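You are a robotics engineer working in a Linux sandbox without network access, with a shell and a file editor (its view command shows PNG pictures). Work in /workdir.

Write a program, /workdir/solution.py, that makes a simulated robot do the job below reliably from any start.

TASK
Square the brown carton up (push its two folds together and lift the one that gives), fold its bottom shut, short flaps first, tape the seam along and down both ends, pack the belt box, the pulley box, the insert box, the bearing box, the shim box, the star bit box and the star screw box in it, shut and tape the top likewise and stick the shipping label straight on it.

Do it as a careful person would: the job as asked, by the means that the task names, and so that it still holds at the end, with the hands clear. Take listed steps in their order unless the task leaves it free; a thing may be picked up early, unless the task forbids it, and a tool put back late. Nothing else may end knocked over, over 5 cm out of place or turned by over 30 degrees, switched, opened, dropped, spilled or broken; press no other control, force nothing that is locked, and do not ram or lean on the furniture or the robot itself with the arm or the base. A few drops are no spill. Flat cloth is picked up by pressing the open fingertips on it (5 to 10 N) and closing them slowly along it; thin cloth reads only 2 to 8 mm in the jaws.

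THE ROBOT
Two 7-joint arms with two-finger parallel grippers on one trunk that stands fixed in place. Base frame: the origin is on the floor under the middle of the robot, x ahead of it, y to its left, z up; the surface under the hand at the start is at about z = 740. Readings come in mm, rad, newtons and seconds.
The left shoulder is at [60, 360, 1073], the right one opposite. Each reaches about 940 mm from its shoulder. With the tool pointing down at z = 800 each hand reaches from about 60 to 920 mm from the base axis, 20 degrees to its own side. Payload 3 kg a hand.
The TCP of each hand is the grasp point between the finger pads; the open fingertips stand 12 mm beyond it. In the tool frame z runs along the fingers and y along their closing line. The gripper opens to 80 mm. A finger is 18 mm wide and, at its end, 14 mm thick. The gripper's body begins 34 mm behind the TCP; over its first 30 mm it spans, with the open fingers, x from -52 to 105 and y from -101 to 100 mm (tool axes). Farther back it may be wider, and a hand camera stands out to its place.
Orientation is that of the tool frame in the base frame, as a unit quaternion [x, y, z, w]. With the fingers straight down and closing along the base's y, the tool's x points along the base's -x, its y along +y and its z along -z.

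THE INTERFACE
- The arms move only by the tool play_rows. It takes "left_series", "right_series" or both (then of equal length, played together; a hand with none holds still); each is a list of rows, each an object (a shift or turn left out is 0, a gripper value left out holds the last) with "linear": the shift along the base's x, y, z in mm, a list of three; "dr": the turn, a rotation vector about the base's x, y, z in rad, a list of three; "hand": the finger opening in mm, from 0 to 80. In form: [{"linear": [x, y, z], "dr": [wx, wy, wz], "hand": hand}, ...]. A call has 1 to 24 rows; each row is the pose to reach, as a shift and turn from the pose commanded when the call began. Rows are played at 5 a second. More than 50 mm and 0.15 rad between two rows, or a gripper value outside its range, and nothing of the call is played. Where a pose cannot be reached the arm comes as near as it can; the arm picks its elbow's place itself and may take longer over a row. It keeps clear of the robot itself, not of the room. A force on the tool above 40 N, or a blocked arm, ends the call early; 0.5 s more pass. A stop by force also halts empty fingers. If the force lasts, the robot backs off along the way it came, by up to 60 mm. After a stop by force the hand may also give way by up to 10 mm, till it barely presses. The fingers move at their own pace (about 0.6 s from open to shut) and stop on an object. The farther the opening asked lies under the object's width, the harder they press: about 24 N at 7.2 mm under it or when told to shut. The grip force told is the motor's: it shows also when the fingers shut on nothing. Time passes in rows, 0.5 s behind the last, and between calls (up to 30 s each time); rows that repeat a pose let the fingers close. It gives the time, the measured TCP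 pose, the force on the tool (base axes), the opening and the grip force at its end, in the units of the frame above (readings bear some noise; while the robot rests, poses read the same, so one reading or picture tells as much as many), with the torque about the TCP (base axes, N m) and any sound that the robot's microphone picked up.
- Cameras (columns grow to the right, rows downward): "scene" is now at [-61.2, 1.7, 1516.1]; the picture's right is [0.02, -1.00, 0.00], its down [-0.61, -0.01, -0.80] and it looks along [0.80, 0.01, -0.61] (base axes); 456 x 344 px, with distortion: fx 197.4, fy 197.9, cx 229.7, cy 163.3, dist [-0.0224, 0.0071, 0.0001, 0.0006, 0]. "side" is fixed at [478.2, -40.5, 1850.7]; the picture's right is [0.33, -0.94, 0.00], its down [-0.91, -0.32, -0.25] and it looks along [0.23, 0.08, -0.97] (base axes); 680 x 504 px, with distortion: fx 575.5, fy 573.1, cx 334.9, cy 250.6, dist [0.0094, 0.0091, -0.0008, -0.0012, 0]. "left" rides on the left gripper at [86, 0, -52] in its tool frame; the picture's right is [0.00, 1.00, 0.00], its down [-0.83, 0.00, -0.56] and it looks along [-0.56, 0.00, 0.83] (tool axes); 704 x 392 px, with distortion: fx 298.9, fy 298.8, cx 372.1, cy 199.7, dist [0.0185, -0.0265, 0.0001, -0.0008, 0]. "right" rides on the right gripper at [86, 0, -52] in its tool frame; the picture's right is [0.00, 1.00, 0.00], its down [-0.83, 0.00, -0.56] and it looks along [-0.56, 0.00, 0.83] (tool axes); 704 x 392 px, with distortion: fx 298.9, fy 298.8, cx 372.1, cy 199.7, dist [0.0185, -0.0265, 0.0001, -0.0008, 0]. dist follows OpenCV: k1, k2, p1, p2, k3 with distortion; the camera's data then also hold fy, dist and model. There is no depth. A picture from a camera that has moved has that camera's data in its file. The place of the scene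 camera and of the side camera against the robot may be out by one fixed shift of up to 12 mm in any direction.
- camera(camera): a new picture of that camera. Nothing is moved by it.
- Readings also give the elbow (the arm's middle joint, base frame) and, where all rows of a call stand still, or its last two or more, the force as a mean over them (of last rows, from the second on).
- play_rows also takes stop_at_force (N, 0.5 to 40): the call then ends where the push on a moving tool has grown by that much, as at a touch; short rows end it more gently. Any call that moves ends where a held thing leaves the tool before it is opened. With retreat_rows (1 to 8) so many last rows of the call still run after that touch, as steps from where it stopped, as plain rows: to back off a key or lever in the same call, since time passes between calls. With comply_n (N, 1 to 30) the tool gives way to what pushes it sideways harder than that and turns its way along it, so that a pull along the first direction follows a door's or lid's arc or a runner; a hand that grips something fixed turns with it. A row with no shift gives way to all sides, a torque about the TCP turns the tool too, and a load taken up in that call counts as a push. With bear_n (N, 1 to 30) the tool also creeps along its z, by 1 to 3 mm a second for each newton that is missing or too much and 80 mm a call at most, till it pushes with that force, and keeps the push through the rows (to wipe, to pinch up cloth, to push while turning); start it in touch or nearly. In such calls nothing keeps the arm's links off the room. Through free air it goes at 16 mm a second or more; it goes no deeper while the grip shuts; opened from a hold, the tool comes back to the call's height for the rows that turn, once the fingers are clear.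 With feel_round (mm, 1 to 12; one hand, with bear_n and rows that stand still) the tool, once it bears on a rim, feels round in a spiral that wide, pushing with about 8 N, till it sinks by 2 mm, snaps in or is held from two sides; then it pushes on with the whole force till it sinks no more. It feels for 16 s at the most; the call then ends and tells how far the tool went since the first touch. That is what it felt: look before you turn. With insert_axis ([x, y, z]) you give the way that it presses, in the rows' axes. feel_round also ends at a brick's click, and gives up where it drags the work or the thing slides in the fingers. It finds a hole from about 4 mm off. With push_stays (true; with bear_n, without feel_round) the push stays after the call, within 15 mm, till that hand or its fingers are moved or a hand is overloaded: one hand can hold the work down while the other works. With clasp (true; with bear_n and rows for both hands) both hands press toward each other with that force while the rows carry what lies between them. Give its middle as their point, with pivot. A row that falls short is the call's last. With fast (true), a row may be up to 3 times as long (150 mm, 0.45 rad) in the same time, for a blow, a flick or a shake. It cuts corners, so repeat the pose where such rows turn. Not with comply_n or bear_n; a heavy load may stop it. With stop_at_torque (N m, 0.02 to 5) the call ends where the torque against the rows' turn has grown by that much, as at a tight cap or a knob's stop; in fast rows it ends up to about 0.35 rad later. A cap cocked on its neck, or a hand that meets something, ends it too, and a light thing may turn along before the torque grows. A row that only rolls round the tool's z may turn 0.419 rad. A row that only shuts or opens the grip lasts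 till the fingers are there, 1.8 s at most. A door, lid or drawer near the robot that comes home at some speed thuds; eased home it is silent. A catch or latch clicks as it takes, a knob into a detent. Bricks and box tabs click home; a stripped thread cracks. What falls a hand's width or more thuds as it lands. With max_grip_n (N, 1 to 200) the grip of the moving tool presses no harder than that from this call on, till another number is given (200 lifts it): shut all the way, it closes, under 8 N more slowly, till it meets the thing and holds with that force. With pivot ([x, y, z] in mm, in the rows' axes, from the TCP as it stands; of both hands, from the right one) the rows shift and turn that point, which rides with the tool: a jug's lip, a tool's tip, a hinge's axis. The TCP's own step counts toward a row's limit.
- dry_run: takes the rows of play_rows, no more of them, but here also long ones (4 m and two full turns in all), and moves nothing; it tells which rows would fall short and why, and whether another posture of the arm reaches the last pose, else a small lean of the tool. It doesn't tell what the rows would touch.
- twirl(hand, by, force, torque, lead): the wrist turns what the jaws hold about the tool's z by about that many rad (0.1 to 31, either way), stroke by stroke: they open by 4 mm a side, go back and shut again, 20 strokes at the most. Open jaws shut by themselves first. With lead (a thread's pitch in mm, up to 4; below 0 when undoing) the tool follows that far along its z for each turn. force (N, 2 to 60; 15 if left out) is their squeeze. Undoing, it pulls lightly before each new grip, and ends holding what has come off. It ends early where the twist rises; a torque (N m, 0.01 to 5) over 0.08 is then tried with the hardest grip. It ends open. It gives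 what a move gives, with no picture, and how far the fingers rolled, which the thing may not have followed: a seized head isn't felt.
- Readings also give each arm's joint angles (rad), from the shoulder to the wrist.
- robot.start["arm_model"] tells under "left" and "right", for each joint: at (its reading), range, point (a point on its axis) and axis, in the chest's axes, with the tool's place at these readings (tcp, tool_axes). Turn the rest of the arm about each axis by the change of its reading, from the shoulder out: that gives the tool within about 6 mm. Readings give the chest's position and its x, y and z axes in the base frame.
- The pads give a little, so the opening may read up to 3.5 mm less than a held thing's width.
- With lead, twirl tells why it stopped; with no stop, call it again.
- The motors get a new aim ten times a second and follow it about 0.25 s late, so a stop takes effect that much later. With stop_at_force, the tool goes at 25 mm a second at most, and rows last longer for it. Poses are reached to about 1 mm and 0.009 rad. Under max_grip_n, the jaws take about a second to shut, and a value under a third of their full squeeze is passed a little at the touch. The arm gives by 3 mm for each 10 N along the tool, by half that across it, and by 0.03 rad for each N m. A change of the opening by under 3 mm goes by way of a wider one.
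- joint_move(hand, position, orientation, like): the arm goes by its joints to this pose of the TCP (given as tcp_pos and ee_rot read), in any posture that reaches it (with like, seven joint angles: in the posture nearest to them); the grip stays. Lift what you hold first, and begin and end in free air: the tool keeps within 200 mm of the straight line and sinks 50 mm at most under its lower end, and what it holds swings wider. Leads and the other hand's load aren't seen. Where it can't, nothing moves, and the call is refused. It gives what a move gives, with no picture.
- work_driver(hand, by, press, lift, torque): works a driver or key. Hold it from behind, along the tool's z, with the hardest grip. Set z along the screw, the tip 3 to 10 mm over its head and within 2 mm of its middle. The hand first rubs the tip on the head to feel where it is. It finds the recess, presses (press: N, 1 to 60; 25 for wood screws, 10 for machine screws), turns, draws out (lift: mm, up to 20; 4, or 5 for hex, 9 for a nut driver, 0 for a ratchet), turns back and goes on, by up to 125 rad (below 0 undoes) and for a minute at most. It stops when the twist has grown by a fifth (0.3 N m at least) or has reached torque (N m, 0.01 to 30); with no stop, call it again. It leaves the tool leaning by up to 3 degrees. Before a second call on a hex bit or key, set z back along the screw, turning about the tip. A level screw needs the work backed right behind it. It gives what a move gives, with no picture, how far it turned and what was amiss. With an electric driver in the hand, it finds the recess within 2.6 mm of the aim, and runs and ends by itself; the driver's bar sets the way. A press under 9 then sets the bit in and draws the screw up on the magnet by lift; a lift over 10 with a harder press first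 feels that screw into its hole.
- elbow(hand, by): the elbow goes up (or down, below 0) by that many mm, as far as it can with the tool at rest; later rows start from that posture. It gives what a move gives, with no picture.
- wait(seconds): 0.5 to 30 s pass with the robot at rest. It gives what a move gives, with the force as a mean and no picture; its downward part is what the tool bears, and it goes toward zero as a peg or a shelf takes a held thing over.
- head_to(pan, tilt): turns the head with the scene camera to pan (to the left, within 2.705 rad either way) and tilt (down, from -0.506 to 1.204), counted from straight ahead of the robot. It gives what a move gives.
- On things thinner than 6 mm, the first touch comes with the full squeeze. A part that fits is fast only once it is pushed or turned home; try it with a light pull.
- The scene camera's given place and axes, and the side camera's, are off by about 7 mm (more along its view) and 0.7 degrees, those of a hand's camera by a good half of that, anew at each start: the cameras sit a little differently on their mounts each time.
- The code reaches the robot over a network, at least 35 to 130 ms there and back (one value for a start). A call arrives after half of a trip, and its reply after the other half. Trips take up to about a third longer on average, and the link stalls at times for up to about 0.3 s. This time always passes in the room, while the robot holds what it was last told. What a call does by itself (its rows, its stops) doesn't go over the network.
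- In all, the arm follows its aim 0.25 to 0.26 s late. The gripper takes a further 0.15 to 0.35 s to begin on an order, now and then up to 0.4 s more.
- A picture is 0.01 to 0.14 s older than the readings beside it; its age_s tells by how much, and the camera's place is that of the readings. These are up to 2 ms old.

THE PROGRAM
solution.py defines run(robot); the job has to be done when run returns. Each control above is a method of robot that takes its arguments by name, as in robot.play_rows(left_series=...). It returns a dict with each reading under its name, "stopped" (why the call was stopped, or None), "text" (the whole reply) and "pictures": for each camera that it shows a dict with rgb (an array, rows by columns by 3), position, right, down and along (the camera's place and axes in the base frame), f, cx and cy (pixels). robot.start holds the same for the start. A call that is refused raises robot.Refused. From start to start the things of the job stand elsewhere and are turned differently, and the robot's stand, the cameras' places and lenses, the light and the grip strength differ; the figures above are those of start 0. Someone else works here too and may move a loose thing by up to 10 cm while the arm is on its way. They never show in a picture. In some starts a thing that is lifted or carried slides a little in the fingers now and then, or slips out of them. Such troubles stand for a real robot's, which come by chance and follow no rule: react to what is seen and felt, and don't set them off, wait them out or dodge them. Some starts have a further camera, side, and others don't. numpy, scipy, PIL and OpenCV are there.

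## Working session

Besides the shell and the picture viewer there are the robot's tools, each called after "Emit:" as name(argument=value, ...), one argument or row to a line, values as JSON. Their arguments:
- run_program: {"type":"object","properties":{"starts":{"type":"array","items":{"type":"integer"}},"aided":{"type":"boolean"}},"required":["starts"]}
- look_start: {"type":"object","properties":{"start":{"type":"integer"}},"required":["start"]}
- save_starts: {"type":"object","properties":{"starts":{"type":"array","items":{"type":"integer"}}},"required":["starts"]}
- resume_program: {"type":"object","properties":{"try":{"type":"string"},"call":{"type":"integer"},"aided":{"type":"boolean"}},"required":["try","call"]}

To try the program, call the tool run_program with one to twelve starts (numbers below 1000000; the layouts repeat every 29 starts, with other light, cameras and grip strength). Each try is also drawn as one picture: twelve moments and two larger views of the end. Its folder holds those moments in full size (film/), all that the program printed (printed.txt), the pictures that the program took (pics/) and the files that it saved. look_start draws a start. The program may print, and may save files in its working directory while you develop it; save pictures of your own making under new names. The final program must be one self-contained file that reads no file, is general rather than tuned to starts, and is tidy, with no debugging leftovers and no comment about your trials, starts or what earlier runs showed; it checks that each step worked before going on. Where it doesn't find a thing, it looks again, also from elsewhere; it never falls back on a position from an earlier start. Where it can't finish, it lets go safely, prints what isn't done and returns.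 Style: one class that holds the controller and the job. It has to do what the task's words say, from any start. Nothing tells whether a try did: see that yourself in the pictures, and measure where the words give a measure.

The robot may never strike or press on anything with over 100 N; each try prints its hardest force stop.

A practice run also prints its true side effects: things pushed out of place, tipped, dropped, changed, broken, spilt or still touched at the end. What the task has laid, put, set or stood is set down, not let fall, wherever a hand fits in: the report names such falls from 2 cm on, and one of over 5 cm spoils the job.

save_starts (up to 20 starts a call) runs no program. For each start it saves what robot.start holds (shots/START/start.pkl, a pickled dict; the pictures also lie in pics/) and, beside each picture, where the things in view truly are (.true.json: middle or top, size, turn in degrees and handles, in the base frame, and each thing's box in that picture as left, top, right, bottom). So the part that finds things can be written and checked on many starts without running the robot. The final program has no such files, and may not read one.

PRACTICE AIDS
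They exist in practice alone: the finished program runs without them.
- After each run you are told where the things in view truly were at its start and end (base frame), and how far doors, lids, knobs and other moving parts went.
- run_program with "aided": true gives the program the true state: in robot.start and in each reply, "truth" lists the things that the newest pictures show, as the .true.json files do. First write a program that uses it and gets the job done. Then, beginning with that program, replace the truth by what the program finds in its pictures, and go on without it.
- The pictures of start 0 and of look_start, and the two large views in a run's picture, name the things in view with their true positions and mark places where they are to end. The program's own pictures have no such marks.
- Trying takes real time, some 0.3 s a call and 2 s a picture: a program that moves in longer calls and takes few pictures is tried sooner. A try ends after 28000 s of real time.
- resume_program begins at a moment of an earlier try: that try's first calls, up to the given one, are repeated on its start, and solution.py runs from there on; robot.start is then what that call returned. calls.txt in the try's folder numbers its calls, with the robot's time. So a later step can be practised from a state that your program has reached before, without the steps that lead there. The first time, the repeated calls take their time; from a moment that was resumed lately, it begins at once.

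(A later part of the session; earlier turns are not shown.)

```bash
cd /workdir; wc dev/main.py; grep -n "    def \|^def \|^class " dev/main.py; cat dev/mk.py; cat dev/tail.py; cat dev/x7.py
```

```text
 1477 10041 81856 dev/main.py
54:def sin(angle):
58:def cos(angle):
62:def wrap(angle, middle=0.0, period=360.0):
66:def rot(axis, angle):
70:def frame(z, x):
77:def down(yaw, tilt=0.0):
82:def shifted(pose, by):
86:def backed(pose, by):
90:def cuboid(origin, axes, xs, ys, zs):
94:def carton_shape(centre, axes, skew, upper=(0, 0, 0, 0), lower=0):
110:def lying_frame(x, y, yaw, skew):
117:def lying_shape(values):
121:def gun_shape(values):
130:def gun_axes(values):
134:def fallen_gun_shape(values):
147:def block_shape(values, length, width, heights):
152:def silhouette(outline, size):
159:def sample(image, points):
164:def colour_map(view, colour):
172:def edge_marks(view, likeness, outline, reach):
201:class Packer:
204:    def __init__(self, robot):
224:    def pose(self, hand):
227:    def gap(self, hand):
230:    def force(self, hand):
233:    def listen(self):
240:    def wait(self, seconds=0.5):
243:    def move(self, step=40.0, turn=8.0, touch=None, **paths):
260:    def play(self, rows, touch=None, **arguments):
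284:    def go(self, hand, *goals, **options):
287:    def reach(self, hand, goal, force=5.0):
293:    def both(self, *pairs, **options):
296:    def fingers(self, opening, *hands, most=200):
299:    def swing(self, hand, pose, like):
305:    def press(self, hand, force):
315:    def rise(self, *hands, height=TRAVEL):
318:    def park(self, *hands):
322:    def in_the_way(self, points, margin=15):
332:    def has_room(self, hand, pose, stretch=-5):
341:    def slide(self, hand, top, way, force):
355:    def tip_over(self, hand, edge, push, yaw):
374:    def note_loss(self):
379:    def put_back(self):
394:    def require(condition, complaint):
400:    def look(self, hand):
406:    def develop(self, picture, hand, pose, gap):
428:    def camera_pose(self, view, mounts=None):
432:    def project(self, view, points, mounts=None):
437:    def on_level(self, view, pixels, height):
442:    def search(self, views, maps, shape, starts, steps):
446:        def score(trial):
451:        def climb(values):
467:    def fit(self, views, maps, shape, values, spread, calibrate=False):
477:        def outlines(trial):
482:        def misses(trial):
507:    def patches(self, view, likeness, height):
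515:    def spot(self, view, colour, shape, height, size, turns):
527:    def seek(self, hand, stands, what, find):
536:    def survey(self, hand, stands):
546:    def home_in(self, hand, stands, what, find, grip):
557:    def match_lying(self, views, calibrate=False):
573:    def standing_shape(self, values):
577:    def match_standing(self, views):
588:    def find_gun(self, view):
592:    def find_fallen_gun(self, views):
606:    def find_label(self, view, height):
609:    def find_box(self, view, colour, size):
621:    def find_fallen_box(self, views, colour, size):
633:    def shows_in_carton(self, colour):
638:    def sharpest_outline(self, view, size, middle, span, pitch, yaws):
663:    def calibrate(self):
676:    def watch_lying(self):
686:    def drag(self):
688:        def tips(x, y, yaw, left_height, right_height):
707:    def lift_fold(self):
713:        def folds(squeeze, angle):
736:    def open_carton(self):
746:    def pinch(centre, axes, skew, bend=0.0):
757:    def stand_carton(self):
772:        def carry(*stages):
792:    def set_carton(self, x, y, yaw):
796:    def at(self, along, across, height):
799:    def watch(self):
808:    def on_flap(self, flap, angle, radius, dip, inside=False):
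823:    def over_ends(self):
828:    def spread_long_flaps(self, limit, seconds):
829:        def flaps(*angles):
843:    def spread_short_flaps(self):
844:        def flaps(near, far):
860:    def fold_short_flaps(self):
861:        def flaps(near, far):
875:    def fold_long_flaps(self):
877:        def flap(index, angle):
881:        def fold(hand, index, end):
886:        def keeper(height):
902:    def shut_short_flaps(self):
911:    def shut_long_flaps(self):
916:    def open_top(self):
930:    def on_handle(place, ahead=51):
933:    def grip_handle(self, grip):
943:    def take_gun(self):
962:    def gun_way(self, place):
970:    def tail_grip(self, tail, yaw):
977:    def restore_gun(self):
995:    def move_fallen_gun(self, values):
1019:    def dangle_gun(self, grip, values):
1040:    def measure_gun(self):
1057:    def gun_pose(self, spot, lean):
1063:    def lead_roller(self, *stages):
1069:    def roll(self, spot, facing, force):
1083:    def fingertips(self, along, across, push, tilt):
1088:    def start_tape(self):
1105:    def tape_seam(self):
1131:    def cut_tape(self):
1149:    def seal(self):
1163:    def clasp(self, centre, axes, tilt, gap):
1173:    def squeeze(self):
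1177:    def turn_over(self):
1189:        def carry(*stages, step=25):
1208:    def box_grips(self, place, size, offset, tilt, depth):
1232:    def free_grips(self, grips, others):
1234:        def clear(pose, width):
1240:    def restore_box(self, name, colour, size, grips):
1262:    def lay_box_flat(self, top, lying, yaw, others):
1264:        def room(push):
1272:    def way_into_the_open(self, place, grips, others, across):
1282:    def take_box(self, name, colour, size, grips):
1287:        def choose(place):
1305:    def pack(self, name, colour, size, across, tilt, depth):
1307:        def grips(place):
1311:        def inside(side, height, out=30):
1348:    def take_label(self):
1359:        def pinch(share, back=0, height=0):
1373:    def press_label(self, along, across):
1380:    def lay_label(self):
1384:        def laying(height):
1397:    def label_on_carton(self):
1407:    def stick_label(self):
1422:    def open_idle_fingers(self):
1430:    def withdraw(self):
1436:    def let_go(self):
1446:    def steps(self):
1456:    def persist(self, step):
1466:    def work(self):
1476:def run(robot):
"""mk.py [truth] [quiet] [first=RUN:STEP] [last=N] [final] [extra=file]"""
import sys,glob,pickle,re
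a=dict((x.split('=')+[1])[:2] for x in sys.argv[1:])
open('/workdir/solution.py','w').write('def run(robot): pass\n')
src=open('/workdir/dev/main.py').read()
if 'final' not in a:
    st=b''; first=0; base=0
    if 'first' in a:
        *r,first=map(int,a['first'].split(':')); d=glob.glob('/workdir/runs/%03d_start%s'%(r[0],r[1] if r[1:] else '*'))[0]
        st=open(d+'/state%02d.pkl'%first,'rb').read()
        base=int(re.search(r'(?<!\d)%d@(\d+)'%first,open(d+'/printed.txt').read()).group(1)); print('resume',d.split('/')[-1],base)
    src+='\nUSE_TRUTH=%s; VERBOSE=%s; FIRST=%d; LAST=%d; BASE=%d; STATE=%r\n'%('truth' in a,'quiet' not in a,first,int(a.get('last',99)),base,st)+open('/workdir/dev/tail.py').read()
    if 'extra' in a: src+=open(a['extra']).read()
open('/workdir/solution.py','w').write(src); compile(src,'s','exec')


# ---------------- development tail ----------------
import pickle, time, traceback
np.set_printoptions(precision=1, suppress=True, linewidth=200)
class Proxy:
    def __init__(s, r): s.r = r; s.start = r.start; s.Refused = r.Refused; s.n = 0; s.truth = {}; s.last = None; s.log = open('log.txt', 'w'); s.jl = open('joints.txt', 'w')
    def __getattr__(s, k):
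        def f(**a):
            o = getattr(s.r, k)(**a); s.n += 1
            if k == 'camera':
                s.last = o['pictures'][a['camera']]; s.truth.update({t['name']: t for t in o.get('truth', [])}); s.now = {t['name']: t for t in o.get('truth', [])}
            else:
                ex = [l for l in o['text'].split('\n') if not l.startswith(('t:', 'left_', 'right_', 'chest', 'head', 'left joints', 'right joints', 'stops so far', 'hardest press'))]
                import inspect
                fr = [x for x in inspect.stack(0) if x.function not in ('f', 'play', 'move', 'go', 'both', 'fingers', 'wait', 'rise', 'carry', 'swing', 'lead_roller')][0]
                s.log.write('%d %s:%d t%.0f ' % (s.n + BASE, fr.function, fr.lineno, o['t']) + ' | '.join('%s F%s g%.1f' % (np.array(o[h + '_tcp_pos']), np.array(o.get(h + '_mean force', o[h + '_contact_force'])), o[h + '_finger_gap']) for h in HANDS) + ' Tz%.2f %s\n' % ((np.array(o['right_torque']) @ Rotation.from_quat(o['right_ee_rot']).as_matrix())[2], ex or '')); s.log.flush()
                s.jl.write('%d %s:%d ' % (s.n + BASE, fr.function, fr.lineno) + ' | '.join('%s e%s' % (' '.join('%.2f' % v for v in o[h + '_joint angles']), np.array(o[h + '_elbow']).round()) for h in HANDS) + '\n'); s.jl.flush()
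                ex = [l for l in ex if not l.startswith(('heard: rip', 'heard: snap')) and not ('stop_at_force' in a and l.startswith('stopped'))]
                if ex: print('  #%d %s:%d' % (s.n + BASE, fr.function, fr.lineno), str(ex)[:260])
            return o
        return f
class Dev(Packer):
    k = 0
    def look(s, hand):
        v = super().look(hand); s.k += 1; v['k'] = s.k
        pickle.dump(dict(picture=s.robot.last, hand=hand, pose=s.pose(hand), gap=s.gap(hand), truth=s.robot.now, white=dict(s.white), mounts=s.mounts, stage=s.stage,
                         state=dict(lying=s.lying, centre=s.centre, yaw=s.yaw, flaps=s.flaps.copy(), hinge=s.hinge, face=s.face)), open('v%03d.pkl' % s.k, 'wb'))
        return v
    def true(s):
        if not s.robot.truth: return {}
        s.robot.truth = {}
        try: s.robot.camera(camera='side')
        except s.robot.Refused: s.robot.camera(camera='scene')
        return s.robot.truth
    def say(s, *a):
        if VERBOSE: print(*a)
        print(*a, file=s.robot.log)
    def match_lying(s, views, calibrate=False):
        m = super().match_lying(views, calibrate); T = s.true(); k = T.get('brown carton inside'); e = ''
        if k:
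            w = T.get('brown carton left wall') or T.get('brown carton right wall'); c = T.get('brown carton')
            p = c['centre'][:2] if c else np.array(k['top'][:2]) + 45 * np.array([-sin(k['yaw']), cos(k['yaw'])])
            tr = np.r_[p, k['yaw'], w['now']]; e = 'err %s' % (s.lying - tr)
            if USE_TRUTH: s.lying = tr; m = 1 + m
        s.say('  lying v%d' % views[-1]['k'], s.lying, e, 'm%.2f' % m, s.mounts.ravel() if calibrate else ''); return m
    def match_standing(s, views):
        m = super().match_standing(views); T = s.true(); k = T.get('brown carton inside'); e = ''
        if k:
            end = 'bottom' if s.hinge == HINGE_INVERTED else 'top'
            fl = [T.get('brown carton %s %s flap' % (n, end), {}).get('now', np.nan) for n in (('left', 'right', 'back', 'front') if end == 'bottom' else ('right', 'left', 'back', 'front'))]
            tr = np.r_[k['top'][:2], wrap(k['yaw'], -10, 180)]; e = 'err %s true %s' % (np.r_[s.centre[:2], s.yaw] - tr, np.array(fl))
            if USE_TRUTH: s.set_carton(*tr); s.flaps = np.where(np.isnan(fl), s.flaps, fl); m = 1 + m
        s.say('  stand v%d' % views[-1]['k'], np.r_[s.centre[:2], s.yaw], s.flaps, e, 'm%.2f' % m); return m
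    def cmp(s, name, r, views, conv, period):
        k = s.robot.truth.get(name); e = ''
        if k:
            tr = np.r_[conv(k), 1]; e = 'err %s' % (None if r is None else np.r_[r[:2] - tr[:2], wrap(r[2] - tr[2], 0, period)])
            if USE_TRUTH: r = tr
        s.say('  %s v%d' % (name, views['k']), r, e, ''); return r
    def find_gun(s, views):
        return s.cmp('red tape gun', super().find_gun(views), views, lambda k: np.r_[np.array(k['centre'][:2]) + (rot(Z, k['yaw'] - 2) @ (-87, -20.3, 0))[:2], k['yaw']], 360)
    def find_label(s, views, h):
        return s.cmp('shipping label', super().find_label(views, h), views, lambda k: np.r_[k['centre'][:2], k['yaw'] + 90], 180)
    def find_box(s, views, colour, size, *a):
        return s.cmp([b[0] for b in BOXES if b[1] == colour][0], super().find_box(views, colour, size, *a), views, lambda k: np.r_[k['centre'][:2], k['yaw']], 90 if size[0] == size[1] else 180)
    def measure_gun(s):
        super().measure_gun(); r=s.gun_seat[:,0]; k=s.true().get('red tape gun')
        s.say('  seat droop %.1f twist %.1f'%(10-np.degrees(np.arcsin(r[2])),np.degrees(np.arcsin(r[1]))), (np.array(k['centre'])-s.pose('right')[0])@s.pose('right')[1]@s.gun_seat if k else '')
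    def steps(s):
        def wrapped(i, name, step):
            def f():
                s.stage = i
                if s.attempt: print('again', end=' '); print('== again', file=s.robot.log)
                st = {k: v for k, v in vars(s).items() if k not in ('robot', 'reading', 'troubles')}
                if not s.attempt: pickle.dump(st, open('state%02d.pkl' % i, 'wb'))
                print('%d@%d' % (i, s.robot.n + BASE), end='\n' if VERBOSE else ' '); print('== %d %s' % (i, name), file=s.robot.log)
                try: step()
                except Exception as e:
                    print('FAIL', name, repr(e), [(x.name, x.lineno) for x in traceback.extract_tb(e.__traceback__)][1:-1], '#%d' % (s.robot.n + BASE)); raise
            return name, f
        out = []; i = -1
        for x in super().steps():
            if x[1] == s.restore_gun:
                if FIRST <= i <= LAST: out.append(x)
                continue
            i += 1
            if FIRST <= i <= LAST: out.append(wrapped(i, *x))
        return out
    def find_fallen_gun(s, views):
        r = super().find_fallen_gun(views); k = s.robot.truth.pop('red tape gun', 0)
        print('   gun v%d' % views[-1]['k'], r, k and (k['centre'], k['yaw'], k['tilt']), '#%d' % (s.robot.n + BASE)); return r
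    def find_fallen_box(s, views, colour, size):
        r = super().find_fallen_box(views, colour, size); k = s.robot.truth.pop([b[0] for b in BOXES if b[1] == colour][0], 0)
        print('   box v%d' % views[-1]['k'], *r, k and (k['centre'], k['yaw'], k['tilt']), '#%d' % (s.robot.n + BASE)); return r
    def restore_gun(s):
        try: super().restore_gun()
        except s.troubles as e: print('  gun FAIL', str(e)[:90], [(x.name, x.lineno) for x in traceback.extract_tb(e.__traceback__)][1:-1], '#%d' % (s.robot.n + BASE)); raise
def run(robot):
    p = Dev(Proxy(robot))
    if STATE: vars(p).update(pickle.loads(STATE))
    p.attempt = 0
    p.work()
    pickle.dump({k: v for k, v in vars(p).items() if k not in ('robot', 'reading', 'troubles')}, open('state%02d.pkl' % (LAST + 1), 'wb')); print('%d@%d' % (LAST + 1, p.robot.n + BASE))

class G(Dev):
    todo=None
    def take_box(s,name,colour,size,grips):
        r=super().take_box(name,colour,size,grips)
        if DROPS.get(colour):
            across,z,extra=DROPS[colour].pop(0); grip,lean,w=r; side=np.sign([b[3] for b in BOXES if b[1]==colour][0])
            ax=down(s.yaw-90*side,lean); print('drop',colour,across,z)
            s.go('left',shifted(grip,55*Z),(s.at(-60,300,830),down(-90 if side>0 else -30,lean)),(s.at(-60,300,830),ax),(s.at(0,240,z),ax),(s.at(0,across,z),down(s.yaw-90*side,lean+extra)))
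            try: s.fingers(80,'left')
            except Exception as e: print(e)
            s.note_loss(); raise RuntimeError('dropped')
        return r
    def shows_in_carton(s,colour):
        r=super().shows_in_carton(colour); print('   in carton',r); return r
    def pack(s,*a):
        super().pack(*a); print('   stacks',np.array([s.stacks[1],s.stacks[-1]])-744)
def run(robot):
    p = G(Proxy(robot)); vars(p).update(pickle.loads(STATE)); p.aim={h:p.pose(h) for h in HANDS}; p.work(); p.watch()
DROPS=dict(black=[(185,950,-10),(175,950,20)],green=[(175,950,0),(240,950,20)],blue=[(240,950,20),(150,950,0)],yellow=[(200,950,20)],white=[(240,950,20),(200,950,25)],orange=[(240,950,20)],red=[(110,950,0)])
```

```bash
cd /workdir; sed -n 1,400p dev/main.py
```

```text
"""Erects a slotted carton, packs seven small boxes in it, tapes it shut and labels it.

Lengths are in mm, angles in degrees, forces in N, all in the base frame. A pose is (position, axes).
The carton's own axes are t (along its seam, away from the robot), s (across it, to the left) and up.
Its four flaps are listed near, far, left, right; a flap's angle is 0 upright and 90 folded shut.
"""
import cv2
import numpy as np
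from scipy.spatial.transform import Rotation

X, Y, Z = np.eye(3)
HANDS = ("left", "right")
SIDES = {"left": 1, "right": -1}
SHOULDERS = {hand: np.array([60.0, 360.0 * side, 1073.0]) for hand, side in SIDES.items()}
FINGERTIP, FINGER_HALF_WIDTH, FINGER_THICKNESS = 12.0, 9.0, 14.0
WRIST, WRIST_REACH = 207.0, 785.0
HAND_BODY = np.hstack([part.reshape(3, -1) for part in (
    np.mgrid[-21:21:2j, -101:101:9j, -103:-34:3j], np.mgrid[-52:110:6j, -30:30:3j, -84:-44:2j],
    np.mgrid[-45:45:3j, -45:45:3j, -250:-110:5j])]).T
# Postures that keep the left forearm off the open flaps and the right one off the left wrist.
ELBOW_OUT = {"left": (-0.7, 0.7, 0.9, 1.4, -0.55, 1.55, -0.9), "right": (-0.6, 0.3, 1.05, 1.85, -0.3, 1.15, -0.8)}
TABLE, TRAVEL = 740.0, 1100.0

HALF_LONG, HALF_SHORT, HALF_WALL, FLAP, BOARD = 110.0, 80.0, 50.5, 80.0, 3.6
HINGE_INVERTED, HINGE_UPRIGHT = 921.5, 844.0
FACE_INVERTED, FACE_UPRIGHT = 925.0, 845.0
SQUARING_SPOT = np.array([606.0, 85.0, -90.0])
GUN_SPOT = np.array([670.0, -270.0])
ROLL, ROLLER = np.array([125.0, 27.0, 0.0]), np.array([228.0, -37.0, 0.0])
LABEL_SIZE, LABEL_HEIGHT = (114.0, 76.0), 815.0

# name, colour, size, place across the carton, tilt of the hand, most depth of the grip under the box's top
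BOXES = (("belt box", "black", (80, 44, 28), -32, 30, 0),
         ("pulley box", "green", (54, 54, 30), 44, 30, 0),
         ("insert box", "blue", (62, 42, 22), -36, 25, 4),
         ("bearing box", "yellow", (44, 44, 28), 42, 25, 6),
         ("shim box", "white", (58, 38, 20), -37, 25, 3),
         ("star bit box", "orange", (70, 28, 20), 38, 25, 3),
         ("star screw box", "red", (52, 34, 22), -37, 25, 5))

# Ranges of hue, saturation and brightness, with the grey of the table counted as white of brightness 1.
COLOURS = {"card": ((21, 43), (0.24, 0.90), (0.12, 9)),
           "red": ((-18, 14), (0.33, 1.10), (0.25, 9)),
           "handle": ((-18, 14), (0.33, 1.10), (-1, 9)),
           "orange": ((13, 30), (0.38, 1.10), (0.40, 9)),
           "yellow": ((39, 62), (0.45, 1.10), (0.40, 9)),
           "green": ((90, 175), (0.19, 1.10), (0.20, 9)),
           "blue": ((195, 250), (0.27, 1.10), (0.30, 9)),
           "black": ((-99, 399), (-1, 0.25), (-1, 0.85)),
           "white": ((-99, 399), (-1, 0.16), (1.20, 9))}
COLOUR_BLEND = (8.0, 0.2, 0.3)


def sin(angle):
    return np.sin(np.radians(angle))


def cos(angle):
    return np.cos(np.radians(angle))


def wrap(angle, middle=0.0, period=360.0):
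    return (angle - middle + period / 2) % period - period / 2 + middle


def rot(axis, angle):
    return Rotation.from_rotvec(np.radians(angle) * axis).as_matrix()


def frame(z, x):
    """Tool axes with the fingers along z and the camera's side as near to x as may be."""
    x = x - z * (x @ z)
    x = x / np.linalg.norm(x)
    return np.c_[x, np.cross(z, x), z]


def down(yaw, tilt=0.0):
    """Tool axes for a hand that points down and whose camera looks out along the yaw."""
    return rot(Z, yaw) @ frame(-Z, -X) @ rot(Y, tilt)


def shifted(pose, by):
    return pose[0] + by, pose[1]


def backed(pose, by):
    return pose[0] - by * pose[1][:, 2], pose[1]


def cuboid(origin, axes, xs, ys, zs):
    return origin + np.array([(x, y, z) for x in xs for y in ys for z in zs]) @ axes.T


def carton_shape(centre, axes, skew, upper=(0, 0, 0, 0), lower=0):
    """Walls and flaps of a carton whose corners stand at the angle skew."""
    t, s, up = axes.T
    side, out = t * cos(skew) + s * sin(skew), s * cos(skew) - t * sin(skew)
    walls = ((-HALF_LONG * t, side, out), (HALF_LONG * t, side, -out),
             (HALF_SHORT * side, t, s), (-HALF_SHORT * side, t, -s))
    plates = []
    for index, (offset, along, normal) in enumerate(walls):
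        half, hinge = (HALF_SHORT, HALF_WALL - BOARD) if index < 2 else (HALF_LONG, HALF_WALL)
        plates.append(cuboid(centre + offset, np.c_[along, normal, up], (-half, half), (0, BOARD), (-hinge, hinge)))
        for end, angle in ((up, upper[index]), (-up, lower)):
            flap = np.c_[along, normal * cos(angle) + end * sin(angle), end * cos(angle) - normal * sin(angle)]
            plates.append(cuboid(centre + offset + hinge * end, flap, (-half, half), (0, BOARD), (0, FLAP)))
    return np.array(plates)


def lying_frame(x, y, yaw, skew):
    """Centre and axes of a carton that lies on a long wall whose middle is at x, y."""
    t = rot(Z, yaw) @ X
    centre = np.array([x, y, TABLE + BOARD]) + HALF_SHORT * (t * cos(skew) + Z * sin(skew))
    return centre, np.c_[t, Z, np.cross(t, Z)]


def lying_shape(values):
    return carton_shape(*lying_frame(*values), values[3])


def gun_shape(values):
    """The red parts of the tape gun: the handle, whose middle is at x, y, and the hub of the roll."""
    origin, axes = np.array([values[0], values[1], 0.0]), rot(Z, values[2])
    handle = cuboid(origin, axes, (-64.5, 64.5), (-11, 11), (754, 782))
    turns = np.arange(0, 360, 15)
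    hub = np.c_[125 + 37 * cos(turns), 27 + 37 * sin(turns), np.full(len(turns), 794.0)]
    return np.array([np.tile(handle, (3, 1)), origin + hub @ axes.T])


def gun_axes(values):
    return rot(Z, values[3]) @ rot(Y, values[4]) @ rot(X, values[5])


def fallen_gun_shape(values):
    """Handle, roll and roller of a gun that lies anyhow: x, y and z of the handle's middle, then yaw, pitch and roll.

    Upside down, the gun's plate hides half of the roll."""
    turns, axes = np.arange(32) * 22.5, gun_axes(values)
    roll, roller = (centre + np.c_[radius * cos(turns), radius * sin(turns), np.repeat((-24, 24), 16)]
                    for centre, radius in ((ROLL, 54), (ROLLER, 13)))
    if axes[2, 2] < -0.7:
        roll[:, 1] = np.maximum(roll[:, 1], ROLL[1] + 5)
    handle = np.tile(cuboid(0, np.eye(3), (-64.5, 64.5), (-11, 11), (-14, 14)), (4, 1))
    return values[:3] + np.array([handle, roll, roller]) @ axes.T


def block_shape(values, length, width, heights):
    origin = np.array([values[0], values[1], 0.0])
    return cuboid(origin, rot(Z, values[2]), (-length / 2, length / 2), (-width / 2, width / 2), heights)[None]


def silhouette(outline, size):
    mask = np.zeros(size, np.uint8)
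    for corners in np.round(np.clip(outline, -3000, 3000) * 16).astype(np.int32):
        cv2.fillConvexPoly(mask, cv2.convexHull(corners), 1, shift=4)
    return mask


def sample(image, points):
    points = points.astype(np.float32)
    return cv2.remap(image, points[..., 0], points[..., 1], cv2.INTER_LINEAR)


def colour_map(view, colour):
    """How surely each pixel has this colour, from 0 to 1; small print is filled in."""
    low, high = np.array(COLOURS[colour], np.float32).T
    margin = np.minimum(view["hsv"] - low, high - view["hsv"]) / np.array(COLOUR_BLEND, np.float32)
    likeness = np.clip(0.5 + margin.min(axis=2), 0, 1)
    return cv2.GaussianBlur(cv2.morphologyEx(likeness, cv2.MORPH_CLOSE, np.ones((5, 5))), (0, 0), 0.8)


def edge_marks(view, likeness, outline, reach):
    """Points along a model's silhouette, and for each how far out the edge lies in the picture."""
    ends, shares = [], []
    for body, corners in enumerate(outline):
        hull = cv2.convexHull(corners.astype(np.float32), returnPoints=False).ravel()
        for a, b in zip(hull, np.roll(hull, -1)):
            count = int(min(np.linalg.norm(corners[a] - corners[b]) / 3, 300) + 0.5)
            ends += [(body * len(corners) + a, body * len(corners) + b)] * count
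            shares += list((np.arange(count) + 0.5) / max(count, 1))
    if not ends:
        return None
    ends, shares = np.array(ends), np.array(shares)[:, None]
    first, last = outline.reshape(-1, 2)[ends.T]
    points = first + shares * (last - first)
    normals = (last - first)[:, ::-1] * (1, -1) / np.linalg.norm(last - first, axis=1, keepdims=True)
    covered = silhouette(outline, likeness.shape).astype(np.float32)
    keep = (sample(covered, (points + 2 * normals)[None])[0] < 0.3) & (sample(view["free"], points[None])[0] > 0.99)
    if not keep.any():
        return None
    ends, shares, points, normals = ends[keep], shares[keep], points[keep], normals[keep]
    offsets = np.arange(-reach - 1.5, reach + 1.6, 0.5)
    profile = sample(likeness, points[:, None] + offsets[:, None] * normals[:, None])
    fall = profile[:, :-4] - profile[:, 4:]
    best = 1 + np.argmax(fall[:, 1:-1] - 0.3 * np.abs(offsets[3:-3]) / reach, axis=1)
    before, peak, after = (fall[np.arange(len(best)), best + k] for k in (-1, 0, 1))
    found = offsets[2 + best] + np.clip(0.25 * (after - before) / np.maximum(2 * peak - before - after, 1e-6), -0.5, 0.5)
    return ends, shares, normals, points + found[:, None] * normals, peak > 0.25


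class Packer:
    """Drives the two arms through the job and checks each step with the hand cameras and the force readings."""

    def __init__(self, robot):
        self.robot = robot
        self.troubles = RuntimeError, robot.Refused
        self.reading = robot.start
        self.aim = {hand: self.pose(hand) for hand in HANDS}
        self.mounts = np.zeros((2, 6))
        self.white = {}
        self.held, self.dropped, self.attempt = None, set(), 0
        self.lying = None
        self.centre, self.yaw, self.t, self.s = np.zeros(3), 0.0, X, Y
        self.hinge, self.face = HINGE_INVERTED, FACE_INVERTED
        self.flaps = np.zeros(4)
        self.stacks = {1: TABLE + 4, -1: TABLE + 4}
        self.gun_seat, self.gun_load, self.gun_length = np.eye(3), np.zeros(3), 179.0
        self.roller, self.roller_shift = None, np.zeros(2)
        self.gun_home = self.feeder = None
        self.taping = self.parted = self.taped = False

    # ----- motion -----

    def pose(self, hand):
        return np.array(self.reading[hand + "_tcp_pos"]), Rotation.from_quat(self.reading[hand + "_ee_rot"]).as_matrix()

    def gap(self, hand):
        return self.reading[hand + "_finger_gap"]

    def force(self, hand):
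        return np.array(self.reading.get(hand + "_mean force", self.reading[hand + "_contact_force"]))

    def listen(self):
        """Tape rips as it comes off the roll and snaps as it parts."""
        for line in self.reading["text"].splitlines():
            for sound in line.replace(",", " ").split() if line.startswith("heard") else ():
                if sound in ("rip", "snap"):
                    self.taping, self.parted = sound == "rip", self.parted or sound == "snap"

    def wait(self, seconds=0.5):
        self.reading = self.robot.wait(seconds=seconds)

    def move(self, step=40.0, turn=8.0, touch=None, **paths):
        """Leads the named hands through lists of (position, axes[, opening]); tells whether a touch ended it."""
        rows = {hand: [] for hand in paths}
        for goals in zip(*paths.values()):
            legs = []
            for hand, goal in zip(paths, goals):
                start = rows[hand][-1] if rows[hand] else self.aim[hand]
                legs.append((hand, start, goal[0] - start[0], Rotation.from_matrix(goal[1] @ start[1].T).as_rotvec(), goal[2:]))
            count = int(np.ceil(max(max(np.linalg.norm(leg[2]) / step, np.degrees(np.linalg.norm(leg[3])) / turn, 1) for leg in legs)))
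            for hand, start, shift, swing, opening in legs:
                for share in np.arange(1, count + 1) / count:
                    rows[hand].append((start[0] + share * shift, Rotation.from_rotvec(share * swing).as_matrix() @ start[1], *opening))
        for first in range(0, max(map(len, rows.values())), 24):
            if self.play({hand: rows[hand][first:first + 24] for hand in rows}, touch):
                return True
        return False

    def play(self, rows, touch=None, **arguments):
        if touch:
            arguments["stop_at_force"] = touch
        for hand, series in rows.items():
            position, axes = self.aim[hand]
            arguments[hand + "_series"] = [
                {"linear": (row[0] - position).tolist(), "dr": Rotation.from_matrix(row[1] @ axes.T).as_rotvec().tolist(),
                 **({"hand": float(row[2])} if len(row) > 2 else {})} for row in series]
        self.reading = self.robot.play_rows(**arguments)
        self.listen()
        stopped = self.reading["stopped"]
        short = [hand for hand in rows if np.linalg.norm(self.pose(hand)[0] - rows[hand][-1][0]) > 25]
        cut = stopped or short or "out of reach" in self.reading["text"]
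        for hand in rows:
            self.aim[hand] = self.pose(hand) if cut else rows[hand][-1][:2]
        if stopped and "left the tool" in stopped:
            self.note_loss()
            raise RuntimeError(stopped)
        if stopped and not touch:
            raise RuntimeError(stopped)
        if short and not stopped:
            raise RuntimeError("the %s hand did not reach its pose" % short[0])
        return bool(stopped)

    def go(self, hand, *goals, **options):
        return self.move(**{hand: goals}, **options)

    def reach(self, hand, goal, force=5.0):
        """Feels its way to a pose; tells whether it got there, or as good as there."""
        if self.go(hand, goal, touch=force):
            self.go(hand, backed(self.aim[hand], 2))
        return np.linalg.norm(self.aim[hand][0] - goal[0]) < 6

    def both(self, *pairs, **options):
        return self.move(left=[pair[0] for pair in pairs], right=[pair[1] for pair in pairs], **options)

    def fingers(self, opening, *hands, most=200):
        self.play({hand: [(*self.aim[hand], opening)] * 3 for hand in hands}, max_grip_n=most)

    def swing(self, hand, pose, like):
        self.reading = self.robot.joint_move(hand=hand, position=pose[0].tolist(), like=list(like),
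                                             orientation=Rotation.from_matrix(pose[1]).as_quat().tolist())
        self.aim[hand] = self.pose(hand)
        self.require(not self.reading["stopped"], self.reading["stopped"])

    def press(self, hand, force):
        """Lowers a hand that touches, or nearly, till it bears down with this force."""
        for _ in range(7):
            self.go(hand, *[self.aim[hand]] * 3)
            missing = force - self.force(hand)[2]
            if abs(missing) < 2:
                return
            self.go(hand, shifted(self.aim[hand], -Z * np.clip(0.45 * missing, -4, 5)))
        self.require(missing < force / 2, "the %s hand found nothing to press on" % hand)

    def rise(self, *hands, height=TRAVEL):
        self.move(**{hand: [shifted(self.aim[hand], Z * max(height - self.aim[hand][0][2], 0))] for hand in hands})

    def park(self, *hands):
        for hand in hands or HANDS:
            self.swing(hand, (np.array([560.0, 330 * SIDES[hand], TRAVEL]), down(-40 * SIDES[hand])), (0, -0.2, 0, 2.3, 0, 1, 0))

    def in_the_way(self, points, margin=15):
        """Whether any of these points comes near the standing carton or the label's feeder."""
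        along, across, height = np.abs((points - self.centre) @ rot(Z, self.yaw)).T
        wide = margin + np.clip(height - self.hinge + 10, 0, 70) * (min(self.flaps) < -10)
        top = self.hinge + 10 + FLAP * np.where(across > HALF_SHORT + 15, cos(self.flaps[2:]).max(), cos(self.flaps).max())
        meets = (along < HALF_LONG + wide) & (across < HALF_SHORT + wide) & (height < top)
        if self.feeder is not None:
            meets |= (np.abs(points[:, :2] - self.feeder[:2]).max(axis=1) < 60 + margin) & (height < LABEL_HEIGHT + 8)
        return meets.any()

    def has_room(self, hand, pose, stretch=-5):
        """Whether the arm reaches this pose without meeting anything."""
        position, axes = pose
        wrist = position - WRIST * axes[:, 2]
        arm = SHOULDERS[hand] - wrist
        forearm = wrist + np.linspace(0, 0.4, 6)[:, None, None] * arm + ((0, -125, -38), (0, -60, -65), (0, 0, -80), (0, 60, -65), (0, 125, -38))
        body = np.r_[position + HAND_BODY @ axes.T, forearm.reshape(-1, 3)]
        return np.linalg.norm(arm) < WRIST_REACH + stretch and body[:, 2].min() > TABLE + 5 and not self.in_the_way(body)

    def slide(self, hand, top, way, force):
        """Slides a thing along way with the shut fingertips, which bear on its top with this force."""
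        leans = (rot(rot(Z, toward) @ Y, -lean) @ down(-yaw * SIDES[hand])
                 for lean in (0, 15, 30, 45, 60) for toward in range(0, 360, 30) for yaw in (90, 45, 135, 0))
        poses = ((top - FINGERTIP * axes[:, 2], axes) for axes in leans)
        pose = next((pose for pose in poses if all(self.has_room(hand, shifted(pose, by))
                                                   for by in (0, way, 130 * Z - 120 * pose[1][:, 2]))), None)
        self.require(pose, "what fell lies out of reach")
        self.go(hand, (*shifted(backed(pose, 120), 130 * Z), 0), backed(pose, 120), backed(pose, 50))
        if self.go(hand, shifted(pose, -1.5 * force * Z), touch=3):
            self.press(hand, force)
            self.go(hand, shifted(self.aim[hand], way), touch=15)
        self.go(hand, backed(self.aim[hand], 120), shifted(backed(self.aim[hand], 120), 130 * Z))

    def tip_over(self, hand, edge, push, yaw):
        """Rolls a thing onto its side with the shut fingertips, which bear on its top just behind the leading edge.

        Tells whether the hand had room for that."""
        height = edge[2] - TABLE
        arc = [edge - height * Z + rot(np.cross(Z, push), angle) @ (height * Z - 6 * push) for angle in range(0, 51, 5)]
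        for lean in (0, 15, -15, 30, -30):
            axes = rot(push, lean) @ down(yaw)
            overhang = np.abs(push @ axes) @ (FINGER_HALF_WIDTH, FINGER_THICKNESS, 0) * push - FINGERTIP * axes[:, 2]
            poses = [(point + overhang, axes) for point in arc]
            if all(self.has_room(hand, shifted(pose, rise * Z)) for pose in (poses[0], poses[-1]) for rise in (0, 45, 90)):
                self.go(hand, (*shifted(poses[0], 200 * Z), 0), shifted(poses[0], 20 * Z))
                if self.go(hand, shifted(poses[0], -8 * Z), step=2, touch=2):
                    sunk = self.aim[hand][0][2] - poses[0][0][2] - 2
                    self.go(hand, *[shifted(pose, sunk * Z) for pose in poses], step=4)
                self.go(hand, shifted(self.aim[hand], 200 * Z))
                return True
        return False

    def note_loss(self):
        if self.held and len(self.held[0]) == 1:
            self.dropped.update(self.held[0])
        self.held = None

    def put_back(self):
        """Takes what is held back along its way, lowers it till it stands and lets go of it."""
        if not self.held:
            return
        hands, way = self.held
        if way:
            self.rise(*hands, height=way[0][0][2])
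            self.go(*hands, *way, step=25)
        self.move(**{hand: [shifted(self.aim[hand], -Z * (25 if way else 150))] for hand in hands}, step=4, touch=4)
        self.fingers(min(self.gap(hands[0]) + 25, 80), *hands)
        self.held = None
        if way:
            self.rise(*hands)

    @staticmethod
    def require(condition, complaint):
        if not condition:
            raise RuntimeError(complaint)

    # ----- vision -----

    def look(self, hand):
```

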